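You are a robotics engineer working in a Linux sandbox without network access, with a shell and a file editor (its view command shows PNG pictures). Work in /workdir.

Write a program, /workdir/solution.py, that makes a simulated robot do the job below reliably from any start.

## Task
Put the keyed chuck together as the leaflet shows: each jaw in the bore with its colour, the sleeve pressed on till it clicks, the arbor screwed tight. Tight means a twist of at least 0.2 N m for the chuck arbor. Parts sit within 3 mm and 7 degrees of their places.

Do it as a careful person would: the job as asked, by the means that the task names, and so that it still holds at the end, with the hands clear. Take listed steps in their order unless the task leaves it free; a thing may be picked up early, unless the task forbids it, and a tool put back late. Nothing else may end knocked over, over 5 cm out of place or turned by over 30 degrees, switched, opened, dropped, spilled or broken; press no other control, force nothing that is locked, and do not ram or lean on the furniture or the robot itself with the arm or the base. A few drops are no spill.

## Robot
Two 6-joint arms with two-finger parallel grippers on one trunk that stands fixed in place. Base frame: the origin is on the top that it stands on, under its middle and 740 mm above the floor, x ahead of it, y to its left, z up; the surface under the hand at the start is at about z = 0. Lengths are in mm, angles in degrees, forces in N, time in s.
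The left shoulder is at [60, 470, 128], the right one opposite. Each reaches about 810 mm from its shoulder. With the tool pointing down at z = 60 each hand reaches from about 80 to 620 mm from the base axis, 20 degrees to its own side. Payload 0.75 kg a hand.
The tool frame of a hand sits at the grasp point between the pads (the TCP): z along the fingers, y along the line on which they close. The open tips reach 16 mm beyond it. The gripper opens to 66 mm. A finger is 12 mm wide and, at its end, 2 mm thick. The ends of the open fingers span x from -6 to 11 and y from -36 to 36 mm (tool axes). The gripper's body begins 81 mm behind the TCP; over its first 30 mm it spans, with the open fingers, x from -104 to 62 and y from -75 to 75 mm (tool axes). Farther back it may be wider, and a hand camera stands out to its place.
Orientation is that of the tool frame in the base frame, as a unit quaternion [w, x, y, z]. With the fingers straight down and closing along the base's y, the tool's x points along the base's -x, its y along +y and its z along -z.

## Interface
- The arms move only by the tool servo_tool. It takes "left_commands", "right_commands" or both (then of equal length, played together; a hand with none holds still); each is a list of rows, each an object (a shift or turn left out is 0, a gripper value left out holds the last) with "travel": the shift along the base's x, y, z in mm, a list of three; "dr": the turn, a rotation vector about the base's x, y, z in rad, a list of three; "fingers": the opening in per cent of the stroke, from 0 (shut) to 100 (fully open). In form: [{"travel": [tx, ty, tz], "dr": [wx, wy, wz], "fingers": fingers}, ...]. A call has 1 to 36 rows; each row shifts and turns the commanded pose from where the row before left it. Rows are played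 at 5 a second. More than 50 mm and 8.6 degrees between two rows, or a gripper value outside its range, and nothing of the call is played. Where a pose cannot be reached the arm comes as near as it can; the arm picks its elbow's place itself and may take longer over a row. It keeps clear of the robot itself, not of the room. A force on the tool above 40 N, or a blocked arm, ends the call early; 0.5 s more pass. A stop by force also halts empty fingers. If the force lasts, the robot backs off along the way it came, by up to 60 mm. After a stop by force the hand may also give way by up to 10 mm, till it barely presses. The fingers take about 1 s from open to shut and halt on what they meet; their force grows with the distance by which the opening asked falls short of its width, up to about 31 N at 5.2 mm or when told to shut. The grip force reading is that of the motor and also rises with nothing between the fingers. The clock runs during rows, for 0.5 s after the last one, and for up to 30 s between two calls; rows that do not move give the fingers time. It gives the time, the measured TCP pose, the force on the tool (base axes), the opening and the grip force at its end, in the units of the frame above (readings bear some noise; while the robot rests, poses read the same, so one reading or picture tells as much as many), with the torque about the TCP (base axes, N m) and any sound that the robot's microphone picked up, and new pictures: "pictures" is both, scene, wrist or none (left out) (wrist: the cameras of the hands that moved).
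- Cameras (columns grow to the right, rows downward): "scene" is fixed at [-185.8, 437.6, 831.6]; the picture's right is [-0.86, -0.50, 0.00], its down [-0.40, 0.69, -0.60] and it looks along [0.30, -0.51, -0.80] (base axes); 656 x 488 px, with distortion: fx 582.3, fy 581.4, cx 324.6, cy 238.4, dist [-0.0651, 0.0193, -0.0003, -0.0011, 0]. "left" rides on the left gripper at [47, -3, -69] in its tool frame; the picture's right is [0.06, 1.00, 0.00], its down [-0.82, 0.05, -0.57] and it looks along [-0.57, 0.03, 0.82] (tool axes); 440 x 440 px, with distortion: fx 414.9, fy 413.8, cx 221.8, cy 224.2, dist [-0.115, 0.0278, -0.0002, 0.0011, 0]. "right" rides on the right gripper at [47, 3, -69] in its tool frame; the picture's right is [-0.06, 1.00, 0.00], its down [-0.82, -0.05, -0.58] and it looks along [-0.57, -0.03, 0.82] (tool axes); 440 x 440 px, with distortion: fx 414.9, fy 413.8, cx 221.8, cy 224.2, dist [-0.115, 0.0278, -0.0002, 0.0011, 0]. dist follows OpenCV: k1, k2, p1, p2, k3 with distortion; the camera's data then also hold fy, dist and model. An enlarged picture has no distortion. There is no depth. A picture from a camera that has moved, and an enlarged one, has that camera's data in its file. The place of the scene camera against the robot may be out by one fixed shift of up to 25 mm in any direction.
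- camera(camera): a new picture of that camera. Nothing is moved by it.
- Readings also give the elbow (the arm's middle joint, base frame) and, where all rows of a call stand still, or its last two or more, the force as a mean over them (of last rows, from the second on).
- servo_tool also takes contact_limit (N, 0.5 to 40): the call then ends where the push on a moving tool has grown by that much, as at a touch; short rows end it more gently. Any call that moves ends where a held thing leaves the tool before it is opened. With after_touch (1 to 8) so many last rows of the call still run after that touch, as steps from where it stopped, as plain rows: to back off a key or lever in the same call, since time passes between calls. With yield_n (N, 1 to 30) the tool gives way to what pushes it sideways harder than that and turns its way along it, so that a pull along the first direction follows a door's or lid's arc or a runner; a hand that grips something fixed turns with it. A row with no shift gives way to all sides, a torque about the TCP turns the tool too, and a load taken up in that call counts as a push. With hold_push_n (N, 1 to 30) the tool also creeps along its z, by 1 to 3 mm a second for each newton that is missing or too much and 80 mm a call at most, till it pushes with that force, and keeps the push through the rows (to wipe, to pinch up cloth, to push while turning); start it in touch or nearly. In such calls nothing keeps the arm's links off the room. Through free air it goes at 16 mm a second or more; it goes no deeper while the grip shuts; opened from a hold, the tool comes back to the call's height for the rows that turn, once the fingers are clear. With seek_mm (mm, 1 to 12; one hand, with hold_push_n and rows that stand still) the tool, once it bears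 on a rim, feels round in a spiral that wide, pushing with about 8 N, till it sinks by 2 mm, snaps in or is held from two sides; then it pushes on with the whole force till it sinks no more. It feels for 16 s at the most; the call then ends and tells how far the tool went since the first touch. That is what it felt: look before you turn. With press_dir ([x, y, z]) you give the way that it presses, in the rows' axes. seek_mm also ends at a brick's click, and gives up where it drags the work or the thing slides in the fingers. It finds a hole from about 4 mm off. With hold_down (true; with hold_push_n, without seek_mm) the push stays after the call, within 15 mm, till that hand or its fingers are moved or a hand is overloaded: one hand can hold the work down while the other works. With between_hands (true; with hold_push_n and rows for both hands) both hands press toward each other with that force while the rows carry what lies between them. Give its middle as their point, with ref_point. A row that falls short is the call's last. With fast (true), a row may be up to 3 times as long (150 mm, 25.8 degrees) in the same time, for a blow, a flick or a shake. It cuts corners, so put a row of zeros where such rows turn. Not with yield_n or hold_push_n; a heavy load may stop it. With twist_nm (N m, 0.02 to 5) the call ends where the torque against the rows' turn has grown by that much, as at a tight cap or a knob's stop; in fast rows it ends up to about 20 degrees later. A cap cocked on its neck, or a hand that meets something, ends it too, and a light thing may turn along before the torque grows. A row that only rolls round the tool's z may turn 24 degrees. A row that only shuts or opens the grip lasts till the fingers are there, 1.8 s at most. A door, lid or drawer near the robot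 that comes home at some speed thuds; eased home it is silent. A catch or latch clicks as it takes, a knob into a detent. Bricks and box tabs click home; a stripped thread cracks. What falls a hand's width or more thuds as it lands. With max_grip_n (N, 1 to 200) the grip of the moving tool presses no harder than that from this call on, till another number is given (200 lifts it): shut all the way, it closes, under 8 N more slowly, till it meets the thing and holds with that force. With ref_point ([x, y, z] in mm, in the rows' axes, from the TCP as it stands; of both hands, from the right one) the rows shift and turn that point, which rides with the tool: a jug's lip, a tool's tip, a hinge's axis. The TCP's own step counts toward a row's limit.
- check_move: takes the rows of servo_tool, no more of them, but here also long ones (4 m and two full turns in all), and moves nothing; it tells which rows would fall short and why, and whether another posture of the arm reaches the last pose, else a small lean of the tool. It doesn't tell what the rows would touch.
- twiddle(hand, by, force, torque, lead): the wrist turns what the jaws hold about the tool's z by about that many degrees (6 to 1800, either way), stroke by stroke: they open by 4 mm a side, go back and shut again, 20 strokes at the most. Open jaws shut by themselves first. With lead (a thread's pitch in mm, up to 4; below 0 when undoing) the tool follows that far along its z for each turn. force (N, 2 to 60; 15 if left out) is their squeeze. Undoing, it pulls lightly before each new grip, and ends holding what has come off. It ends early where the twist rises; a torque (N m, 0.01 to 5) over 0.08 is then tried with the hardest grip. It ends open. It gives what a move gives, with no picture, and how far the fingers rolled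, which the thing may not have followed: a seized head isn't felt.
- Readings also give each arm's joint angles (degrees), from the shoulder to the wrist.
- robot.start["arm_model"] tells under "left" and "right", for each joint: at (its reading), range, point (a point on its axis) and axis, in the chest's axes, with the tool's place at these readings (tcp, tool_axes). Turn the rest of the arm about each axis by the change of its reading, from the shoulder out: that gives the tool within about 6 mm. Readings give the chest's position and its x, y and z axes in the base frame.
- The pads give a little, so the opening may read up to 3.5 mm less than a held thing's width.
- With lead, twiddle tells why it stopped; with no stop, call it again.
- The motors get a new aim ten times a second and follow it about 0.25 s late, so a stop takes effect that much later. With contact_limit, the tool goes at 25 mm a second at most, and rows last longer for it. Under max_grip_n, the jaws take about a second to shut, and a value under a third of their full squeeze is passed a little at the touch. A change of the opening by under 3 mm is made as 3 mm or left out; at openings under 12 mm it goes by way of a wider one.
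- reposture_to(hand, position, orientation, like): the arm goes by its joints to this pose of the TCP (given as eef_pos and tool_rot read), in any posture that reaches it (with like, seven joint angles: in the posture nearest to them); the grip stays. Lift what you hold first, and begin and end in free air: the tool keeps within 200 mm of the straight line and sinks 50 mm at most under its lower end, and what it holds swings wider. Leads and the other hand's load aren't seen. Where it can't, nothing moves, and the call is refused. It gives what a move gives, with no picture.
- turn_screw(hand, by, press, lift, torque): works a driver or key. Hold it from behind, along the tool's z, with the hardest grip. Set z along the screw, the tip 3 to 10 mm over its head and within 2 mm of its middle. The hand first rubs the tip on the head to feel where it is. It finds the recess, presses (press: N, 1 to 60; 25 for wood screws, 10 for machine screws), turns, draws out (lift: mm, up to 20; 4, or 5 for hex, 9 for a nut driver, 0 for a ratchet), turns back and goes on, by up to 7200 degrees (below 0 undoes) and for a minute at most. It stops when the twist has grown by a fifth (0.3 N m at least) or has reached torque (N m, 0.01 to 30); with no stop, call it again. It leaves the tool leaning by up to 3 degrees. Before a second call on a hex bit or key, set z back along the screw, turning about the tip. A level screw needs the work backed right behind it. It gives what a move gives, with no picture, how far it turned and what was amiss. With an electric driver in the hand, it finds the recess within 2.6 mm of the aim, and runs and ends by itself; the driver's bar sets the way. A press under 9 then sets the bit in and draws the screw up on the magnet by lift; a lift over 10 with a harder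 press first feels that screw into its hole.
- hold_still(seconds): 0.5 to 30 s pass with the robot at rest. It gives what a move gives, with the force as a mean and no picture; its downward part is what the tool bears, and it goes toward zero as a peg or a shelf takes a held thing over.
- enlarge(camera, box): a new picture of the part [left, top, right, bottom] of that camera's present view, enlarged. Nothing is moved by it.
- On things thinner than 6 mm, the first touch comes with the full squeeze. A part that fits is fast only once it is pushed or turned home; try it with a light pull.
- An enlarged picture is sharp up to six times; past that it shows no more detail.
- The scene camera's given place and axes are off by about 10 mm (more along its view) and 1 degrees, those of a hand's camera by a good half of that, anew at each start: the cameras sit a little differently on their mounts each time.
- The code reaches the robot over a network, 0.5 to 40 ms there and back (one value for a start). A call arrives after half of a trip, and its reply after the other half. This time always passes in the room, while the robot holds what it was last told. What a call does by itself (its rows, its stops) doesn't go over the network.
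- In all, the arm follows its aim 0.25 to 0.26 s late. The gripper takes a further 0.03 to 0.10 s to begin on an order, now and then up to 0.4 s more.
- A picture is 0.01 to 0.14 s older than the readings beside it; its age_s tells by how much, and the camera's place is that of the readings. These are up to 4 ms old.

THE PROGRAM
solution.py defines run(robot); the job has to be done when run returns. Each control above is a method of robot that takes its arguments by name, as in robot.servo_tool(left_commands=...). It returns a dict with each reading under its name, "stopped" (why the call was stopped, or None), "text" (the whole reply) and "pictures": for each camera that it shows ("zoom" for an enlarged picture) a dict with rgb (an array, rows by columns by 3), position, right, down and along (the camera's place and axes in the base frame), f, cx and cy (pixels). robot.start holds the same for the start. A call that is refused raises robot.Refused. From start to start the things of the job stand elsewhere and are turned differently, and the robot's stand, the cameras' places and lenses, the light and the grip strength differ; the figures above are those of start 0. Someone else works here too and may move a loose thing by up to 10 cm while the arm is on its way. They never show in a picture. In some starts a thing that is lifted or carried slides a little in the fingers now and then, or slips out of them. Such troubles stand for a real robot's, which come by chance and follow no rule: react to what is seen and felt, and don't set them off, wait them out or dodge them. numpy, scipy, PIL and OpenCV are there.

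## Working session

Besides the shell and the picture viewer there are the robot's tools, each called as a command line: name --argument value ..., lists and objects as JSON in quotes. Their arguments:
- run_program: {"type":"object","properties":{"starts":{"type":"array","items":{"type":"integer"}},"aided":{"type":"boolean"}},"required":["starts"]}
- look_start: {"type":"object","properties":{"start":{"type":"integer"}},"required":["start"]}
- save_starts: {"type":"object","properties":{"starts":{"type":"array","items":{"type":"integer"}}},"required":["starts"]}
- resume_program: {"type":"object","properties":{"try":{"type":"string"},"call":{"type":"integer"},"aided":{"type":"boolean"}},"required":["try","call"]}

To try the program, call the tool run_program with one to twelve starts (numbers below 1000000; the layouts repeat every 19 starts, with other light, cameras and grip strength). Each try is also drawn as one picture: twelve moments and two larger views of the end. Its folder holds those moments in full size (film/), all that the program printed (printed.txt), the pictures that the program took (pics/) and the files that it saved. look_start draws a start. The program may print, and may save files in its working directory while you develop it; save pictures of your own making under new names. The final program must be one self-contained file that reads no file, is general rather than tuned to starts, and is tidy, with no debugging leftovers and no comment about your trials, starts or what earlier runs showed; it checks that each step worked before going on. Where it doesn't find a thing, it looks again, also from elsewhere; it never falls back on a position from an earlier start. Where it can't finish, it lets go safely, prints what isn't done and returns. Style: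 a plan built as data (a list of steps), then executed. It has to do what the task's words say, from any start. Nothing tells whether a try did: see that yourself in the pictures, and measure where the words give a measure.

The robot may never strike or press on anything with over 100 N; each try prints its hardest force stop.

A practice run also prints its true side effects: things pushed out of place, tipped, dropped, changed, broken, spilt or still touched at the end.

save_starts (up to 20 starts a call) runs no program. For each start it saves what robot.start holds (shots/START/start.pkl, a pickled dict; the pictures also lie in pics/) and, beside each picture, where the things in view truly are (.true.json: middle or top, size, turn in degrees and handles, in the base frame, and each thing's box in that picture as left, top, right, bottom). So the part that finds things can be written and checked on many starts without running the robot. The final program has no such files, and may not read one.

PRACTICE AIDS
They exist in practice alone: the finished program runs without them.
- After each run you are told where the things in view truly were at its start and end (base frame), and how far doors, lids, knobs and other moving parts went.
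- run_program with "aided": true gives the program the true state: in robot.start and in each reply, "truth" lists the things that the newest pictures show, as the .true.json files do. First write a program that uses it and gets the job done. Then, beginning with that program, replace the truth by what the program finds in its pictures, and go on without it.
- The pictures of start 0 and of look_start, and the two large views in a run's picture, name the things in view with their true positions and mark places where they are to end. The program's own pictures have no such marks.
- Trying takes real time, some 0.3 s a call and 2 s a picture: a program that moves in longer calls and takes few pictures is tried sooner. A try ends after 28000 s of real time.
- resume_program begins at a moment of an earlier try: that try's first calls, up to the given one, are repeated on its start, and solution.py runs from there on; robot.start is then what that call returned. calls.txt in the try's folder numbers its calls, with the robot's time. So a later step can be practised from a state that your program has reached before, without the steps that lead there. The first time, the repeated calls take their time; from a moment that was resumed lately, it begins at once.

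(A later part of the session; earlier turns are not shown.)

```bash
cd /workdir; cat src/g_world.py
```

```text
# ---------------------------------------------------------------- the parts, their grasps and their ways into the chuck

Grasp = collections.namedtuple('Grasp', 'pose site width cost final')


def grasps_at(sites, width, depths, final=True, extra=0, best=8, aside=2.5, step=7.5):
    """Grasps about sites whose y is the line of closing, at all pitches, with the site at several spots on the pads.

    At a pitch of 35, the camera looks down the site's z. Only a `final` grasp will do for fitting the part.
    """
    return [Grasp(site @ turn(Y, pitch) @ DOWN @ shift(-x, 0, -depth), site[:3, 3], width,
                  extra + final * min(abs(pitch - best) / 30, 2) ** 2 + abs(x) / 4 + (depth - depths[0]) / 2, final)
            for site in sites for pitch in np.arange(180, -180, -step) for depth in depths for x in sorted({0, -aside, aside})]


def jaw_grasps():
    grasps = grasps_at([shift(0, 0, 48)], 9, (10, 13.5)) + grasps_at([shift(0, 0, 46)], 9, (14.5,), extra=5, aside=3.5)
    slants = [angle(grasp.pose[:3, :3] @ (-.51, 0, .86), -Z) for grasp in grasps]
    grasps = [grasp._replace(cost=grasp.cost + 3 * ramp(slant, 22, 4) + 2 * (slant > 48)) for grasp, slant in zip(grasps, slants)]
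    askew = [shift(0, 0, z) @ turn(X, skew) for z in (14, 30, 46) for skew in (-20, 0, 20)]
    return grasps + grasps_at(askew, 10, (14,), False, 4, aside=3.5, step=15)


def overhang(grip):
    """How far the fingers stand out beyond the end faces of a nut half, with the grip at this pose in the half's frame."""
    pads = np.vstack([finger_corners(48, depth, side)[::2] for depth in (0, 5, 10) for side in (1, -1)])
    return -apply(grip, pads)[:, 0].min()


def half_grasps():
    def wall(roll):
        return [turn(Z, at) @ shift(22.7, 0, 6.5) @ turn(Y, 7 + roll) @ turn(Z, flip) for at in range(-75, 76, 15) for flip in (-90, 90)]

    across = [shift(3, 0, 6) @ turn(Z, flip) for flip in (0, 180)]
    askew = [shift(1.2, 0, 6) @ turn(Z, flip + skew) for flip in (0, 180) for skew in (-6, 6)]
    faces = [turn(Z, at) @ shift(22.7, 0, 5) @ turn(X, flip) for at in (-76, 76) for flip in (-90, 90)]
    final = grasps_at(across, 49, (12, 13.5), aside=2) + grasps_at(askew, 49, (12.5,), extra=3)
    return ([grasp._replace(cost=grasp.cost + 3 * ramp(overhang(grasp.pose), 3.5, 9)) for grasp in final] + grasps_at(faces, 10, (12, 14), False, 3)
            + grasps_at(wall(0), 3.8, (13,), False, 1.5, step=10) + grasps_at(wall(-15) + wall(15), 4.2, (13,), False, 5, step=12))


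def arbor_grasps():
    faces = [shift(9.5, 0, 22) @ turn(Y, 90) @ turn(Z, flip) for flip in (-90, 90)]
    shank = [grasp for grasp in grasps_at([shift(0, 0, 42), shift(0, 0, 48)], 12, (11, 13.5), False, 2, aside=0, step=12)
             if ARBOR.distance(apply(grasp.pose, hand_points(20)[0])).min() > 3]
    return grasps_at([shift(0, 0, 22)], 26, (8, 11, 13.5), best=35) + shank + grasps_at(faces, 16, (13.5,), False, 3, step=180)


class Part:
    """A loose part. `seats` are its places in the body's frame; `way` gives its offsets from a seat, far to near.

    It is aimed to within `play`, pushed in with `push`, and may stop `short` of the way's end.
    """

    def __init__(self, name, kind, shape, grasps, seats, way, play, push, short=2, force=200, side='left'):
        self.name, self.kind, self.shape, self.grasps, self.seats, self.way = name, kind, shape, grasps, seats, way
        self.play, self.push, self.short, self.force, self.side = play, push, short, force, side
        self.pose, self.seat, self.on_body, self.fast = None, None, None, False
        self.leads, self.last_y = [], 245 * SIDES[side]
        self.spins = np.array([turn(Z, spin) for spin in (range(0, 360, 10) if shape.round else [0])])

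    def middle(self):
        return apply(self.pose, self.shape.middle)

    def astray(self):
        """How far the part is from its seat, in mm and degrees."""
        off = inv(self.seat) @ self.on_body
        return norm(apply(off, self.shape.middle) - self.shape.middle), angle(off[:3, 2], Z) if self.shape.round else gap(off, np.eye(4))[1]


def nut_seats(yaw):
    return [shift(0, 0, COLLAR) @ turn(Z, yaw + side) for side in (0, 180)]


def make_parts():
    parts = []
    for colour, azimuth in BORES.items():
        seat = turn(Z, azimuth) @ shift(BORE_RADIUS, 0, COLLAR) @ turn(Y, BORE_LEAN) @ shift(0, 0, -33)
        parts.append(Part(colour + ' jaw', 'jaw', jaw_shape(colour), jaw_grasps(), [seat],
                          [shift(6, 0, 49), shift(.6, 0, 37), shift(0, 0, 16)], 1, 5, short=4))
    for name in ('first nut half', 'second nut half'):
        parts.append(Part(name, 'half', HALF, half_grasps(), nut_seats(0),
                          [shift(17, 0, 25), shift(14, 0, 2.5), shift(.6, 0, 1.5)], .9, 5, force=12))
    parts.append(Part('sleeve', 'sleeve', SLEEVE, grasps_at([shift(0, 0, 26)], 55, (9,), best=22), [shift(0, 0, FLANGE + .5)],
                      [shift(0, 0, 49), shift(0, 0, 18.5), shift(0, 0, 5)], .7, 12, short=3, side='right'))
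    parts.append(Part('back ring', 'ring', RING, grasps_at([shift(0, 0, 2.5)], 32, (13.5, 15), best=15), [shift(0, 0, SHOULDER)],
                      [shift(0, 0, 16), shift(0, 0, 6.5), shift(0, 0, 1.5)], .5, 8, side='right'))
    parts.append(Part('arbor', 'arbor', ARBOR, arbor_grasps(), [shift(0, 0, SPIGOT - 13.7)],
                      [shift(0, 0, 28), shift(0, 0, 16.5), shift(0, 0, 7.5)], .5, 6, side='right'))
    return parts


# How a part that has been let go may lie off its seat.
STRAYS = {
    'jaw': [shift(0, 0, z) for z in range(0, 31, 3)],
    'half': [shift(x, y, 0) @ turn(Z, yaw) for x, y, yaw in lattice((-1, 2, 5, 8), (-3, 0, 3), (-12, 0, 12))],
    'sleeve': [shift(0, 0, z) for z in range(0, 21, 4)],
    'ring': [shift(0, 0, z) for z in (0, 2.5, 5)],
    'arbor': [shift(0, 0, z) for z in range(0, 16, 3)],
}


def column(profile):
    top = max(z for _, z in profile)
    return Shape([], [], [Lathe([(0, 0), *profile, (0, top)])], (0, 0, top / 2), np.hypot(profile[0][0], top / 2))


def base_zones(radius):
    return [(column([(radius, 0), (radius, 82), (60, 100)]), shift(60, 470 * side, 0)) for side in SIDES.values()]


class World:
    """What is known to stand on the table, and the zones round the arms' bases that the robot keeps its hands out of."""

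    def __init__(self):
        self.parts, self.body = make_parts(), None
        post, base = column([(52, 0), (52, 42), (36, 42), (36, 120), (12, 330)]), column([(104, 0), (104, 18), (66, 18), (66, 170)])
        self.fixed = {'post': (post, np.eye(4)), 'left base': (base, shift(60, 470, 0)), 'right base': (base, shift(60, -470, 0))}
        self.zones = base_zones(113)

    def part(self, name):
        return next(part for part in self.parts if part.name == name)

    def halves(self):
        return [part for part in self.parts if part.kind == 'half']

    def move_body(self, pose):
        self.body = pose
        for part in self.parts:
            if part.on_body is not None:
                part.pose = pose @ part.on_body

    def fitted(self, body):
        return [(part.shape, body @ part.on_body) for part in self.parts if part.on_body is not None]

    def things(self, *skip):
        body = [(BODY, self.body)] if self.body is not None and BODY not in skip else []
        fixed = [thing for thing in self.fixed.values() if thing[0] not in skip]
        return [*fixed, *body, *((p.shape, p.pose) for p in self.parts if p.pose is not None and p not in skip)]

    def holders(self, part):
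        """The poses in which a part stands in the holes, or on the peg, of the boards."""
        spots = {'jaw': [('left board', (x, 45, 9)) for x in (-55, 0, 55)], 'ring': [('right board', (48, -40, 17))],
                 'arbor': [('right board', (10, 45, 11))]}
        return [self.fixed[board][1] @ shift(spot) for board, spot in spots.get(part.kind, ())]

    def free_spot(self, part, y):
        """A flat place about this y, on the table or on a board, with as much room round it as can be had."""
        spots = lattice(np.arange(130, 291, 10), np.arange(max(y - 180, -380), min(y + 180, 380) + 1, 10), (0, 9))
        ground, air = rings((1, 3), (14, 3), (26, 3), (36, 3), pitch=9), rings((20, 26), (40, 26), (60, 26), (100, 190), pitch=14)
        flat = np.abs(self.clearance(spots[:, None] + ground, part) - 3).max(1) < 1
        room = self.clearance(spots[:, None] + air, part).min(1)
        return spots[(100 * flat + np.minimum(room, 17) - norm(spots - (205, y, 0), axis=1) / 15).argmax()]

    def clearance(self, points, *skip, far=25, zones=()):
        """Each point's distance from the table and from the things on it, up to `far`."""
        flat = points.reshape(-1, 3)
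        clear = np.minimum(flat[:, 2], far)
        for shape, pose in (*self.things(*skip), *zones):
            offset = flat - apply(pose, shape.middle)
            near = np.flatnonzero(np.einsum('ij,ij->i', offset, offset) < (shape.reach + far) ** 2)
            if len(near):
                clear[near] = np.minimum(clear[near], shape.distance(apply(inv(pose), flat[near])))
        return clear.reshape(points.shape[:-1])

    def room(self, poses, points, *skip, zones=()):
        """The least clearance of the points when carried to each of a stack of poses."""
        least = [self.clearance(points @ np.swapaxes(some[:, :3, :3], 1, 2) + some[:, None, :3, 3], *skip, zones=zones).min(1)
                 for some in np.array_split(poses, 1 + len(poses) // 400) if len(some)]
        return np.concatenate([np.zeros(0), *least])

    def hand_room(self, poses, width, *skip):
        """Clearance of a hand at each pose; its bulk is kept farther off than its fingers."""
        fingers, bulk = (self.room(poses, points, *skip, zones=self.zones) for points in hand_points(round(width)))
        return np.minimum(fingers, bulk - 3)

    def load_room(self, hand, poses, width):
        """Clearance of a hand, together with what it holds, at each pose."""
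        room = self.hand_room(poses, width)
        return room if hand.held is None else np.minimum(room, self.room(poses @ hand.hold, hand.held.shape.points))

    def grounded(self, part, pose):
        """The pose, laid flat if it nearly is, and raised or lowered onto what bears the part."""
        for held in self.holders(part):
            if gap(pose, held)[0] < 4 and angle(pose[:3, 2], Z) < 8:
                return shift(0, 0, held[2, 3] - pose[2, 3]) @ frame(align(pose[:3, 2], Z)[:3, :3] @ pose[:3, :3], pose[:3, 3])
        up = Z * np.sign(pose[2, 2])
        if angle(pose[:3, 2], up) < 6:
            middle = apply(pose, part.shape.middle)
            pose = shift(middle) @ align(pose[:3, 2], up) @ shift(-middle) @ pose
        rises = np.arange(-5, 5.1, .25)
        free = self.room(np.array([shift(0, 0, rise) @ pose for rise in rises]), part.shape.points, part) > -.2
        return shift(0, 0, rises[free.argmax()]) @ pose if free.any() and not free[0] else pose

    def merit(self, part, match):
        """The quality of a match, less for a pose that floats above, or sinks into, whatever could bear it."""
        points = apply(match.pose, part.shape.points)
        clear = self.clearance(points, part)
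        if part.kind in ('jaw', 'arbor') and match.pose[2, 2] > .7:
            clear = np.where(part.shape.points[:, 2] < 24, np.maximum(clear, 0), clear)
        return quality(match) * (1 - .5 * ramp(abs(clear.min()), 2.5, 8))


# ---------------------------------------------------------------- planning

NEVER = 1e6
SIDE_Y = 260


def pose_costs(world, hand, poses, widths, *skip, need=.8):
    """What it costs to have the hand at each pose with its fingers at each of the widths.

    `need` is the least room that will do, in mm for the hand and in degrees for the joints.
    """
    q = hand.joints(poses)
    margin = hand.margin(q)
    cost = np.where((margin > need) & (poses[:, 2, 2] < -.3), 6 * ramp(margin, 5, -5) + hand.misgivings(q), NEVER)
    for width in widths:
        live = np.flatnonzero(cost < NEVER)
        room = world.hand_room(poses[live], width, *skip)
        cost[live] += np.where(room > need, 16 * ramp(room, 4, -4) ** 2 + ramp(room, 12, 0), NEVER)
    return cost / len(widths)


def opening(width):
    return min(width + 13, STROKE)


def upright_frame(part, pose):
    """The same pose of a round part, spun so that its own y lies level."""
    if not part.shape.round or abs(pose[2, 2]) > .9999:
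        return pose
    return pose @ turn(Z, heading(pose[2, :2]))


def reach_costs(world, hand, part, pose, grasps, need=.4):
    """For each grasp, the cost of taking or leaving the part lying in this pose, and the best pose of the grip."""
    spun = upright_frame(part, pose) @ part.spins
    grips = (spun[None] @ np.array([grasp.pose for grasp in grasps])[:, None]).reshape(-1, 4, 4)
    widths, cost = np.repeat([grasp.width for grasp in grasps], len(spun)), np.full(len(grips), NEVER)
    for width in {part.grasps[0].width} if part.kind == 'jaw' and pose[2, 2] > .9 else set(widths):
        live = np.flatnonzero((widths == width) & (np.abs(grips[:, 2, 1]) < .75) & (grips[:, 2, 2] < -.5))
        cost[live] = pose_costs(world, hand, grips[live], (opening(width), width), part, need=need)
        live = live[cost[live] < NEVER / 9]
        cost[live] += pose_costs(world, hand, grips[live] @ shift(0, 0, -30), (opening(width),), part, need=need) / 2
    cost = (cost + 3 * (1 + grips[:, 2, 2]) + 4 * grips[:, 2, 1] ** 2).reshape(len(grasps), -1)
    return cost.min(1), grips.reshape(len(grasps), -1, 4, 4)[np.arange(len(grasps)), cost.argmin(1)]


def free_seats(world, part):
    return [seat for seat in part.seats if not any(other.seat is not None and other is not part and other.kind == part.kind
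                                                   and np.allclose(other.seat, seat) for other in world.parts)]


def seat_costs(world, hand, part, grasps, need=.3):
    """For each grasp, the cost of bringing the part into the chuck, with the best seat and spin."""
    options = [(seat, spin) for seat in free_seats(world, part) for spin in part.spins]
    holds = np.array([grasp.pose for grasp in grasps])[:, None]
    cost = np.repeat([0 if grasp.final else NEVER for grasp in grasps], len(options)).astype(float)
    width = next((grasp.width for grasp in grasps if grasp.final), 0)
    twin = world.halves() if part.kind == 'half' else []
    for offset, back, extra in ((part.way[-1], 0, 4), (part.way[-1], 25, 4), (part.way[0], 0, 0)):
        poses = (np.array([world.body @ seat @ offset @ spin for seat, spin in options])[None] @ holds).reshape(-1, 4, 4)
        live = np.flatnonzero(cost < NEVER / 9)
        cost[live] += pose_costs(world, hand, poses[live] @ shift(0, 0, -back), (width + extra,), part, *twin, need=need) / 2
    cost += 3 * (1 + poses[:, 2, 2]) + np.abs(hand.joints(poses)[:, 5]) / 150
    cost = cost.reshape(len(grasps), -1)
    return cost.min(1), [options[k] for k in cost.argmin(1)]


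def choose_nut_seats(world, hands):
    """Turns the split of the nut from its place as little as it takes for the hands to bring both halves."""
    half, options = copy.copy(world.halves()[0]), []
    grasps = [grasp for grasp in half.grasps if grasp.final and grasp.pose[2, 2] < -.75]
    for yaw in (0, 15, -15, 30, -30, 45, -45, 60, -60):
        if options and min(options)[0] < abs(yaw) / 6 + 3:
            break
        cost = abs(yaw) / 6
        for seat in nut_seats(yaw):
            half.seats = [seat]
            cost += min((seat_costs(world, hand, half, grasps)[0] + [grasp.cost for grasp in grasps]).min() + 12 * (name != half.side)
                        for name, hand in hands.items())
        options.append((cost, yaw))
    for half in world.halves():
        half.seats = nut_seats(min(options)[1])


def resting_places(world, hand, part, y, slant=0, like=()):
    """Poses in which a part can be laid down about this y, the same side up as in the poses `like`.

    With a `slant` (up to 1) they are tipped toward the way the part is held, and it is left to fall flat by itself.
    """
    ups = {'jaw': [X], 'half': [Z, -X], 'sleeve': [Z, X], 'ring': [Z], 'arbor': [X]}[part.kind]
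    ups = [unit((1 - slant) * up - slant * hand.hold[2, :3]) if slant else up
           for up in ups if all(angle(up, pose[2, :3]) < 30 for pose in like)]
    spot, taken = world.free_spot(part, y), [other.pose for other in world.parts if other.pose is not None]
    holes = [hole for hole in world.holders(part) if part.kind == 'jaw' and all(gap(hole, other)[0] > 15 for other in taken)]
    poses = sum(ways_to_lie(part.shape, [(up, 0) for up in ups], 30), [])
    return holes + [shift(spot - apply(pose, part.shape.middle) * (1, 1, 0)) @ pose for pose in poses]


Move = collections.namedtuple('Move', 'cost hand grasp grip rests')


def easiest_move(world, hands, part):
    """The easiest way to take a part, to be laid down again wherever it can go; if need be, from within a base's zone."""
    world = copy.copy(world)
    for need, radius in itertools.product((0, -2.5), (113, 104, 95, 86)):
        world.zones, moves = base_zones(radius), []
        for hand in hands:
            costs, grips = reach_costs(world, hand, part, part.pose, part.grasps, need)
            moves += [Move(cost + grasp.cost, hand, grasp, grip, []) for cost, grasp, grip in zip(costs, part.grasps, grips)]
        for move in sorted(moves, key=lambda move: move.cost)[:20]:
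            if move.cost < NEVER / 9 and move.hand.may_go(move.grip, opening(move.grasp.width)):
                return move
    raise Trouble('no hand can take the %s' % part.name)


def best_move(world, hands, part, need=.4):
    """How to take a part next: for the chuck at once or, where that is awkward, to be laid down at `rests` first.

    What no hand can do alone is handed over by way of a place between the arms.
    """
    detour, grasps, moves, able = 7, part.grasps, [], []
    own = np.array([grasp.cost for grasp in grasps])
    fitting = functools.cache(lambda hand: own + seat_costs(world, hand, part, grasps)[0])
    for hand in hands:
        now, grips = reach_costs(world, hand, part, part.pose, grasps, need)
        if now.min() < NEVER / 9:
            now += 3 * (hand.side * part.middle()[1] < 0)
            k = (now + fitting(hand)).argmin()
            moves.append(Move(now[k] + fitting(hand)[k], hand, grasps[k], grips[k], None))
            able.append((hand, now + own, grips))
    for shared, (hand, now, grips) in itertools.product((False, True), able):
        if min(move.cost for move in moves) < (NEVER / 9 if shared else min(now) + min(fitting(hand)) + detour):
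            continue
        takers = [hand] + [other for other in hands if shared and other is not hand]
        places = resting_places(world, hand, part, 0 if shared else SIDE_Y * hand.side)
        reach = np.hstack([[reach_costs(world, taker, part, place, grasps)[0] for place in places] for taker in takers])
        value = (reach + np.concatenate([fitting(taker) for taker in takers])).min(1)
        for _ in range(2):
            value = np.minimum(value, (reach + np.tile(own, len(takers)) + (reach + value[:, None]).min(0)).min(1) + detour)
        total = now + reach[:, :len(grasps)] + value[:, None] + detour
        j, k = np.unravel_index(total.argmin(), total.shape)
        moves.append(Move(total[j, k], hand, grasps[k], grips[k], [places[j]]))
    moves = [move for move in moves if move.cost < NEVER / 9]
    if moves:
        return min(moves, key=lambda move: move.cost)
    return best_move(world, hands, part, -1.2) if need > 0 else easiest_move(world, hands, part)


def best_orbit(world, hands, centre, depth, widths, skip, sweeps, bias=np.zeros_like):
    """The hand, and its grips from first to last in the frame of `centre`, for turning something about that frame's z.

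    `sweeps` lists turns in degrees with what each costs; `bias` gives the cost of beginning at each azimuth.
    """
    azimuths, leans, options = np.arange(0, 360, 5), np.arange(-50, 51, 5), []

    def grip(azimuth, lean):
        return turn(Z, azimuth) @ turn(Y, lean) @ DOWN @ shift(0, 0, -depth)

    poses = centre @ np.array([grip(azimuth, lean) for lean, azimuth in lattice(leans, azimuths)])
    for name, hand in hands.items():
        cost = (pose_costs(world, hand, poses, widths, *skip, need=.2) + 5 * (1 + poses[:, 2, 2])
                + pose_costs(world, hand, poses @ shift(0, 0, -25), widths[:1], *skip, need=.2) / 2).reshape(len(leans), -1)
        cost[np.abs(leans) > 40] += 5
        for sweep, extra in sweeps:
            steps = np.int32(np.sign(sweep)) * np.arange(2 + int(abs(sweep) / 5 - .1))
            total = np.max([np.roll(cost, -step, 1) for step in steps], 0) + bias(azimuths) + extra + (hand.side * hand.pose[1, 3] > 370)
            i, k = np.unravel_index(total.argmin(), total.shape)
            options.append((total[i, k], name, leans[i], azimuths[k], sweep))
    cost, name, lean, azimuth, sweep = min(options)
    if cost >= NEVER / 9:
        raise Trouble('no hand can turn round the chuck')
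    return hands[name], np.array([grip(azimuth + gone, lean) for gone in np.linspace(0, sweep, 2 + int(abs(sweep) / 7.5))])


def overhead(x, y, z, lean=35):
    """A pose of the grip; with this lean, the camera looks straight down."""
    return shift(x, y, z) @ turn(Y, lean) @ DOWN


def route(world, hand, goal, width=None):
    """Joint waypoints to a pose, backed off and lifted at both ends as far as it takes to pass clear of everything."""
    width = max(hand.width, width or 0)

    def room(corners):
        """The clearance along a path, and the degrees gone."""
        path = np.vstack([np.linspace(a, b, 2 + int(np.abs(a - b).max() / 2)) for a, b in zip(corners, corners[1:])])
        poses = np.array([hand.pose_at(q) for q in path])
        allowed = hand.margin(path) > min(-1.5, hand.margin(hand.q) - .2)
        return np.where(allowed, world.load_room(hand, poses, width), -NEVER), np.r_[0, np.cumsum(np.abs(np.diff(path, axis=0)).max(1))]

    def free(corners, berth=12):
        clear, gone = room(corners)
        first, last = (end - 1 - .3 * abs(end) for end in clear[[0, -1]])
        return clear[-1] > -NEVER and (clear >= np.minimum(berth, np.minimum(first + gone / 2, last + (gone[-1] - gone) / 2))).all()

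    def near(pose):
        return np.clip(hand.joints(pose), JOINT_LOW, JOINT_HIGH)

    def backed_off(pose):
        for distance, way in itertools.product((0, 20, 40, 65), (-pose[:3, 2], Z, pose[:3, 0], -pose[:3, 0])):
            corners = [hand.joints(pose), near(shift(distance * way) @ pose)]
            if room(corners)[0][-1] > 20 and free(corners):
                return hand.pose_at(corners[1])
        return pose

    if hand.margin(hand.joints(goal)) < -1.5:
        raise Trouble('a pose is out of reach')
    inner, outer = overhead(180, 180 * hand.side, 270, 20), overhead(200, 360 * hand.side, 260, 15)
    for berth, back, via in itertools.product((12, 6), (False, True), ([], [inner], [outer], [outer, inner], [inner, outer])):
        ends = [backed_off(pose) if back else pose for pose in (hand.pose, goal)]
        for lift in (0, 15, 30, 50, 75, 105, 140):
            floor = min(pose[2, 3] for pose in ends) + lift
            lifted = [shift(0, 0, max(floor - pose[2, 3], lift / 3)) @ pose for pose in ends if lift]
            corners = [*map(near, ends[:back] + lifted[:1] + via + lifted[1:] + ends[1:1 + back]), hand.joints(goal)]
            if free([hand.q, *corners], berth):
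                return corners
    hand.balks.append(hand.joints(goal))
    raise Trouble('no free way for the %s arm' % hand.name)


def viewpoint(world, hand, target, distance, tilt, unlike=(), skip=()):
    """A free pose of the grip that shows the target from about this tilt, and from another side than `unlike`."""
    cameras = np.array([shift(target) @ turn(Z, azimuth) @ turn(Y, lean) @ turn(Z, roll - azimuth - 90) @ DOWN @ shift(0, 0, -distance)
                        for lean in (0, 12, 24, 36, 48) for azimuth in range(0, 360 if lean else 1, 30) for roll in range(0, 360, 30)])
    poses = cameras @ inv(hand.eye)
    q = hand.joints(poses)
    cost = (np.abs(np.degrees(np.arccos(np.clip(-cameras[:, 2, 2], -1, 1))) - tilt) / 8 + np.abs(q - hand.q).max(1) / 45
            + 2 * (1 + poses[:, 2, 2]) + NEVER * (hand.margin(q) < 2) + 2 * ramp(q[:, 2], 70, 40) + hand.misgivings(q))
    for view in unlike:
        cost += 8 * ramp(norm(cameras[:, :3, 2] - unit(target - view.pose[:3, 3]), axis=1), .6, 0)
    around = target + lattice(*[(-8, 8)] * 2, [4])
    best, options = np.argsort(cost)[:min(np.sum(cost < NEVER), 300)], []
    for k, clear in zip(best, world.hand_room(poses[best], STROKE)):
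        if clear > 14 and len(options) < 50:
            hidden = sum(shape.hides(apply(inv(pose), around), apply(inv(pose), cameras[k, :3, 3])).sum()
                         for shape, pose in world.things(*skip))
            options.append((cost[k] + hidden + 2 * ramp(clear, 22, 14), k))
    if not options:
        raise Trouble('no place from which the %s hand can look' % hand.name)
    return poses[min(options)[1]]
```

```bash
cd /workdir; sed -n 1,360p src/h_job.py
```

```text
# ---------------------------------------------------------------- the job

TWIST = .26
SCAN = [(205, 95), (85, 95), (85, 0), (205, 0), (205, -95), (85, -95)]
CLOSE_SCAN = [(260, 120), (170, 130), (70, 120), (70, 40), (170, 50), (260, 40), (260, -40), (170, -50), (70, -40), (70, -120), (170, -130),
              (260, -120)]


class Job:
    def __init__(self, robot):
        self.hands = {name: Hand(robot, name) for name in SIDES}
        self.calibration = Calibration({name: hand.model for name, hand in self.hands.items()})
        self.world, self.place, self.boards, self.overview, self.done = World(), None, {}, {}, set()

    # ------------------------------------------------------------ getting about

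    def go(self, hand, pose, width=None):
        for other in self.hands.values():
            if other is not hand and other.side * other.pose[1, 3] < 370:
                self.park(other)
        hand.play(route(self.world, hand, pose, width))

    def park(self, hand):
        hand.play(route(self.world, hand, overhead(210, 410 * hand.side, 260, 10)), pace=45)

    def look_at(self, hand, target, distance, tilt, unlike=(), skip=()):
        self.go(hand, viewpoint(self.world, hand, target, distance, tilt, unlike, skip), STROKE)
        if hand.width < STROKE - 5:
            hand.spread(STROKE)
        return hand.look()

    # ------------------------------------------------------------ finding things

    def survey(self):
        """Finds the fingers, the body, the boards and the leaflet, and learns the arms' errors."""
        for hand in self.hands.values():
            hand.play(hand.straight(shift(220, hand.pose[1, 3], 280) @ DOWN, overhead(210, 410 * hand.side, 260, 10), step=40), pace=45)
        for hand in self.hands.values():
            spots = ((110, 320), (195, 300), (195, 170), (100, 170), (190, 20))
            views = self.overview[hand.name] = self.sweep(hand, [(x, y * hand.side) for x, y in spots], 265)
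            hand.eye, share = find_fingers([view.picture for view in views], hand.model.mount, hand.width)
            if share < .5:
                raise Trouble('the %s fingers were not made out' % hand.name)
            self.measure(4 * [hand], self.overviews(hand.name)[::-1])
            self.find_board(hand)
        self.measure(list(self.hands.values()))
        self.find_leaflet()

    def sweep(self, hand, spots, height):
        """Pictures from above those of the spots that the hand can get to."""
        views = []
        for x, y in spots:
            poses = np.array([overhead(x + aside, y, height + rise, lean)
                              for rise in (0, 35) for aside in (0, -25, 25, -50, 50) for lean in (35, 26, 16)])
            free = (hand.margin(hand.joints(poses)) > 1) & (self.world.hand_room(poses, hand.width) > 20)
            with contextlib.suppress(Trouble):
                if free.any():
                    self.go(hand, poses[free.argmax()])
                    views.append(hand.look())
        return views

    def measure(self, hands, at_hand=()):
        """Learns the arms' errors from looks at the body by these hands in turn, all over again if the looks do not agree.

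        The last of the hands finds the body first, if it can in the views that are at hand.
        """
        calibration, earlier = self.calibration, list(self.calibration.sightings)
        for _ in range(4):
            self.place = None
            if not any(self.see_body(view) is not None for view in at_hand):
                self.seek_body(hands[-1:])
            self.find_leaflet()
            views, place, missed = [], self.place, 0
            for hand, tilt in zip(hands, (24, 36, 24, 36)):
                views.append(self.look_at(hand, apply(self.world.body, 55 * Z), 215, tilt, views, [BODY]))
                missed += self.see_body(views[-1]) is None
            if missed <= len(hands) / 4 and self.place == place and all(calibration.strain(hand.name) < 4.5 for hand in hands):
                return
            calibration.sightings, at_hand = list(earlier), ()
            calibration.solve()
        raise Trouble('the chuck body does not keep still')

    def overviews(self, *names):
        return [self.hands[name].place_view(view) for name in names for view in self.overview[name]]

    def find_leaflet(self):
        """Finds the line of the leaflet's foot, and then its ends along that line."""
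        views = [view for view in self.overviews(*self.overview) if view.pose[0, 3] > 150]
        pose = find_flat(views, LEAFLET, (200, 420, -220, 220), [], range(-130, -49, 2)).pose
        matches = [fit(views, LEAFLET, pose @ shift(x, 0, 0), ((1, 1, 3), 5), slop=(.7, 3)) for x in range(-150, 151, 10)]
        self.world.fixed['leaflet'] = LEAFLET, max(matches, key=lambda match: match.share * match.count ** .3).pose

    def find_board(self, hand):
        """Finds the board on a hand's side, which serves as a further landmark."""
        shape, calibration = JAW_BOARD if hand.side > 0 else SLEEVE_BOARD, self.calibration
        board = find_flat(self.overviews(hand.name), shape, (0, 280, *sorted(hand.side * np.array([80, 360]))), [(BODY, self.world.body)])
        if board.share < .45:
            raise Trouble('the board on the %s was not found' % hand.name)
        place = calibration.new_place(board.pose)
        self.boards[hand.name + ' board'] = shape, place
        for view in self.overview[hand.name][:4]:
            hand.place_view(view)
            match = fit([view], shape, view.slide(shape, calibration.pose(place), 20, scales=np.arange(.96, 1.041, .01)), (1.5, 5))
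            if match.share > .55:
                calibration.add(calibration.sighting(view, match, place))
        self.update()

    def check_board(self, views, spot):
        """Takes note if the board on the side of a spot has been shifted; it then serves as a landmark no longer."""
        name = 'left board' if spot[1] > 0 else 'right board'
        shape, pose = self.world.fixed[name]
        covers = self.world.things(shape)
        match = fit(views, shape, pose, ((.01, .01, 2), (6, 6, 1.5)), covers, guess=views[0].slide(shape, pose, 36, covers))
        if match.share < .4 and len(views) > 2:
            match = find_flat(views, shape, (-40, 320, spot[1] - 190, spot[1] + 190), covers)
        moved = shift(0, 0, pose[2, 3] - match.pose[2, 3]) @ match.pose
        if match.share > .55 and match.count > 60 and norm(apply(moved @ inv(pose), spot) - spot) > 3.5:
            self.boards.pop(name, None)
            self.world.fixed[name] = shape, moved

    def update(self):
        self.world.move_body(self.calibration.pose(self.place))
        self.world.fixed.update({name: (shape, self.calibration.pose(place)) for name, (shape, place) in self.boards.items()})

    def body_covers(self, view, pose):
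        hand = view.hand
        return self.world.fitted(pose) + ([(hand.held.shape, view.grip @ hand.hold)] if hand.held else [])

    def see_body(self, view, search=True):
        """The body's pose as a view shows it, or None. What is seen also improves the arm's model."""
        world, calibration, covers, match = self.world, self.calibration, functools.partial(self.body_covers, view), None
        if self.place is not None:
            guess = view.slide(BODY, world.body, 14 if search else 6, covers(world.body))
            match = fit([view], BODY, world.body, (1.5, 4) if search else (.5, 1.2), covers(guess), guess=guess)
        if search and (match is None or match.share < .55 or match.count < 60):
            match = max(filter(None, (match, find_body(view, covers))), key=quality, default=None)
        if match is None or match.share < (.45 if match.count > 60 else .6) or match.count < 35 or angle(match.pose[:3, 2], Z) > 12:
            return None
        if self.place is None or calibration.surprise(calibration.sighting(view, match, self.place)) > 5.5:
            if not search:
                return None
            self.place = calibration.new_place(match.pose)
        calibration.add(calibration.sighting(view, match, self.place))
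        self.update()
        view.hand.place_view(view)
        return fit([view], BODY, world.body, (.15, (.7, .7, .4)), covers(world.body), (4, 3, 2), slop=(.01, .05)).pose

    def seek_body(self, hands):
        """Looks for the body over the middle of the table, best with an empty hand."""
        for hand in sorted(hands, key=lambda hand: (hand.held is not None, abs(hand.pose[1, 3]))):
            for y in (0, 70, -70):
                if any(self.see_body(view) is not None for view in self.sweep(hand, [(170, y)], 250)):
                    return
        raise Trouble('the chuck body was not found')

    def sight_body(self, hand, goal):
        """Looks at the body with the hand turned as at a pose near it, from where it shows past the hand's load."""
        world, view, options = self.world, copy.copy(self.overview[hand.name][0]), []
        offsets = lattice(*[np.arange(-66, 67, 22)] * 2, (0, 20, 45, 70))
        poses = np.array([shift(offset) @ goal for offset in offsets])
        free = (world.load_room(hand, poses, hand.width) > 9) & (hand.margin(hand.joints(poses)) > 0)
        for distance, k in sorted(zip(norm(offsets[free], axis=1) / 40, np.flatnonzero(free))):
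            if options and min(options)[0] < distance - 6:
                break
            view.grip, view.pose, view.covers = poses[k], poses[k] @ hand.eye, [(fingers_shape(hand.width), poses[k])]
            options.append((distance - min(len(view.outline(BODY, world.body, self.body_covers(view, world.body))) / 40, 6), k))
        if not options:
            raise Trouble('no place from which the %s hand can see the chuck' % hand.name)
        self.go(hand, poses[min(options)[1]])
        view = hand.look()
        if hand.held:
            self.see_hold(hand, view)
        return self.see_body(view)

    def approach(self, hand, goal):
        """Makes sure of the body from near a pose given in its frame; tells whether it stands where it was thought to."""
        before = self.world.body
        if self.sight_body(hand, before @ goal) is None:
            self.seek_body(self.hands.values())
        return alike(self.world.body, before, 8, 4)

    def scan(self, hand, middle, parts, spots=SCAN):
        """Looks for parts on the stretch of the table about y = middle: quickly for those that show clearly, then thoroughly."""
        world, box = self.world, (-70, 340, middle - 205, middle + 205)
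        views = self.sweep(hand, [(x, middle + hand.side * y) for x, y in spots], 170)
        if middle:
            self.check_board(views, np.array([140, middle, 0]))
        for known, floors, places, least in (([*world.fixed.values(), (BODY, world.body)], (0, 9), 4, .52), ([], FLOORS, 12, .33)):
            chart = Chart(views, box, 1.7, known)
            allowed = world.clearance(np.dstack([chart.grid, np.full(chart.grid.shape[:2], 25)]), JAW_BOARD, SLEEVE_BOARD, *world.parts) > 4
            for part in parts:
                if part.pose is None:
                    for other in world.parts:
                        if other.pose is not None and (known or other.shape is part.shape):
                            chart.forget(apply(other.pose, other.shape.points))
                    merit, covers = functools.partial(world.merit, part), world.things()
                    matches = find_part(chart, part.shape, ways_to_lie(part.shape, rests(part.kind, floors), 15), covers, merit, places, 7, allowed)
                    matches += [fit(views, part.shape, pose, (3, 2), covers, (5, 3, 2)) for pose in world.holders(part)]
                    part.leads = [match.pose for match in sorted(matches, key=merit, reverse=True)[:3] if merit(match) > least]
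                    part.pose = part.leads.pop(0) if part.leads else None

    def find_parts(self):
        for hand in self.hands.values():
            self.scan(hand, 245 * hand.side, [part for part in self.world.parts if part.side == hand.name])

    def nearer_hand(self, part, y):
        return self.hands[part.side if abs(y) < 110 else 'left' if y > 0 else 'right']

    def locate(self, part):
        """Makes sure of a part's pose; where it is not as expected, the table is searched."""
        stretches = sorted((245, 0, -245), key=lambda y: abs(y - part.last_y))
        for middle in (None, *stretches):
            if middle is not None:
                self.scan(self.nearer_hand(part, middle), middle, [part], CLOSE_SCAN)
            while part.pose is not None:
                if self.examine(self.nearer_hand(part, part.middle()[1]), part):
                    part.last_y, part.leads = part.middle()[1], []
                    return
                part.pose = part.leads.pop(0) if part.leads else None
        part.on_body = part.seat = free_seats(self.world, part)[0] if part.seat is None else part.seat
        raise Trouble('the %s was not found on the table' % part.name)

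    def examine(self, hand, part):
        """Takes two close looks at where a part is thought to be; tells whether it is there."""
        world, middle, views = self.world, part.middle(), []
        for tilt in (12, 36):
            views.append(self.look_at(hand, middle, 165, tilt, views, [part.shape]))
        self.check_board(views, middle)
        covers, merit = world.things(part), functools.partial(world.merit, part)
        chart = Chart(views, (middle[0] - 55, middle[0] + 55, middle[1] - 55, middle[1] + 55), 1)
        near, floors = norm(chart.grid - middle[:2], axis=2) < 22, FLOORS[:2 + (norm((middle - world.body[:3, 3])[:2]) < 90)]
        matches = find_part(chart, part.shape, [[part.pose]], covers, merit, 1, 1, near)
        if part.kind == 'half' or max(map(merit, matches), default=0) < .6:
            matches += find_part(chart, part.shape, ways_to_lie(part.shape, rests(part.kind, floors), 12), covers, merit, 2, 10, near)
        if part.kind == 'half' and matches:
            likeliest = max(matches, key=merit).pose
            matches += [fit(views, HALF, likeliest @ turn(Z, yaw), (12, 5), covers, (4, 3, 2, 2)) for yaw in range(-24, 25, 8)]
        matches = [match for match in matches if merit(match) > .42]
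        if matches:
            part.pose = world.grounded(part, max(matches, key=merit).pose)
        return bool(matches)

    # ------------------------------------------------------------ taking a part

    def pick(self, hand, part, grasp, grip):
        """Takes a part and lifts it."""
        hold = inv(grip) @ part.pose
        self.go(hand, grip @ shift(0, 0, -30), opening(grasp.width))
        hand.spread(opening(grasp.width))
        view, covers = hand.look(), self.world.things(part)
        match = fit([view], part.shape, part.pose, (1.5, 1.5), covers, (6, 4, 3, 2), slop=(.01, .05),
                    guess=view.slide(part.shape, part.pose, 16, covers))
        if quality(match) < .35 or gap(match.pose, part.pose)[0] > 8:
            raise Trouble('the %s is no longer where it was' % part.name)
        grip = hand.reachable(match.pose @ inv(hold))
        hand.play(hand.straight(grip @ shift(0, 0, -14)), pace=12)
        hand.settle(grip @ shift(0, 0, -14), within=1.5)
        hand.play(hand.straight(grip), pace=6)
        hand.settle(grip, within=1.1, weights=(1, 1, 1))
        hand.squeeze(part.force)
        if not grasp.width - 5 < hand.width < grasp.width + 2:
            hand.spread(opening(grasp.width))
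            self.withdraw(hand)
            raise Trouble('the fingers did not close properly on the %s' % part.name)
        hold = inv(hand.pose) @ match.pose
        hand.take(part, grasp, shift(0, apply(inv(grip) @ match.pose, grasp.site)[1] - apply(hold, grasp.site)[1], 0) @ hold)
        rise = part.pose[:3, 2] * 34 if part.kind in ('jaw', 'arbor') and part.pose[2, 2] > .9 else 22 * Z
        fitted, part.pose, part.on_body = part.on_body is not None, None, None
        if fitted:
            self.draw_back(hand)
        else:
            part.seat = None
            hand.play(hand.straight(hand.reachable(shift(rise) @ hand.pose)), pace=8)
        self.see_hold(hand, hand.look())

    def see_hold(self, hand, view):
        """Finds how the part lies between the fingers; one that has shifted there gets a new first hold."""
        part, view = hand.held, copy.copy(view)
        if hand.lost_hold():
            raise Trouble('the %s slipped out of the fingers' % part.name)
        view.covers = [*view.covers, (BODY, self.world.body), *self.world.fitted(self.world.body)]
        hold, found = fit_hold(view, part.shape, hand.first_hold, hand.hold), find_hold(view, part.shape, hand.hold, hand.grasp.site)
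        clarity, rival = evidence(view, part.shape, hold), evidence(view, part.shape, found)
        if rival > max(1.15 * clarity + (1.5 if clarity < .75 * hand.clarity else 6), 9):
            hand.first_hold, hold, clarity = found, found, rival
        if clarity > 4:
            hand.hold, hand.clarity = hold, clarity

    # ------------------------------------------------------------ bringing it to the chuck

    def present(self, hand, part):
        """Chooses a seat for the held part and brings the part before it; returns the part's spin."""
        world = self.world
        for _ in range(4):
            cost, [(seat, spin)] = seat_costs(world, hand, part, [hand.grasp._replace(pose=inv(hand.hold))], -1.4)
            if cost[0] >= NEVER / 9:
                raise Trouble('the %s cannot be fitted as it is held' % part.name)
            if self.approach(hand, seat @ part.way[0] @ spin @ inv(hand.hold)):
                break
        else:
            raise Trouble('the chuck body does not keep still')
        part.seat = seat
        self.go(hand, world.body @ seat @ part.way[0] @ spin @ inv(hand.hold))
        return spin

    def aim(self, hand, body, pose, within):
        """Brings the held part to a pose in the body's frame and looks; returns the body's pose as it shows from there."""
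        goal = hand.reachable(body @ pose @ inv(hand.hold))
        if gap(goal, hand.pose)[0] > 4:
            hand.play(hand.straight(goal), pace=8)
        hand.settle(goal, hand.hold[:3, 3], within)
        view = hand.look()
        self.see_hold(hand, view)
        seen = self.see_body(view, search=False)
        return body if seen is None else seen

    def slide_in(self, hand, near, home, force, short=2):
        """Moves the held part along a line in short steps, pushing where it is held up; tells whether it got through."""
        point, length = hand.hold[:3, 3], gap(near, home)[0]
        way = unit(apply(home, point) - apply(near, point))
        for gone in np.r_[np.arange(7, length - 2, 7), length]:
            goal = blend(near, home, gone / length)
            for push in (0, force / 2, force):
                hand.play(hand.straight(goal, step=3), pace=3, touching=True, push=(push * way, point))
                if hand.miss(goal, point) @ way < 2:
                    break
            else:
                break
        through = hand.miss(home, point) @ way < short
        hand.relax()
        return through

    def lower(self, hand, part):
        """Brings the held part onto its seat. If it shifts in the fingers on the way, it is drawn back and presented anew."""
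        planned = None
        for nudge in ((0, 0), (0, 0), (0, 0), (1, 0), (-.5, .9), (-.5, -.9), (-1.4, 0), (.7, -1.2), (.7, 1.2)):
            if planned is None or not alike(hand.hold, planned, 5, 7):
                self.draw_back(hand)
                spin, planned = self.present(hand, part), hand.hold
                far, near, home = (part.seat @ offset @ spin for offset in part.way)
                if part.kind == 'half' and any(half.on_body is not None for half in self.world.halves()):
                    home = home @ shift(max(overhang(inv(planned)) / 2 - 1, 0), 0, 0)
                body = self.aim(hand, self.world.body, far, 2)
            if alike(hand.hold, planned, 5, 7):
                body = self.aim(hand, body, near, 1.5)
            if alike(hand.hold, planned, 5, 7):
                start, goal = (hand.reachable(shift(*nudge, 0) @ body @ pose @ inv(hand.hold)) for pose in (near, home))
                hand.settle(start, hand.hold[:3, 3], part.play, weights=(1, 1, .3))
                through = self.slide_in(hand, start, goal, part.push, part.short)
                if through and part.kind in ('half', 'sleeve'):
                    hand.settle(goal, apply(hand.hold, 2 * part.shape.middle * Z), .8, weights=(1, 1, .3))
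                self.see_hold(hand, hand.look())
                off = inv(body @ home) @ hand.pose @ hand.hold
                if through and norm(off[:2, 3]) < 4.5 and off[2, 3] < part.short + 3 and angle(off[:3, 2], Z) < 9:
                    return
        raise Trouble('the %s does not go into its place' % part.name)

    def draw_back(self, hand):
```

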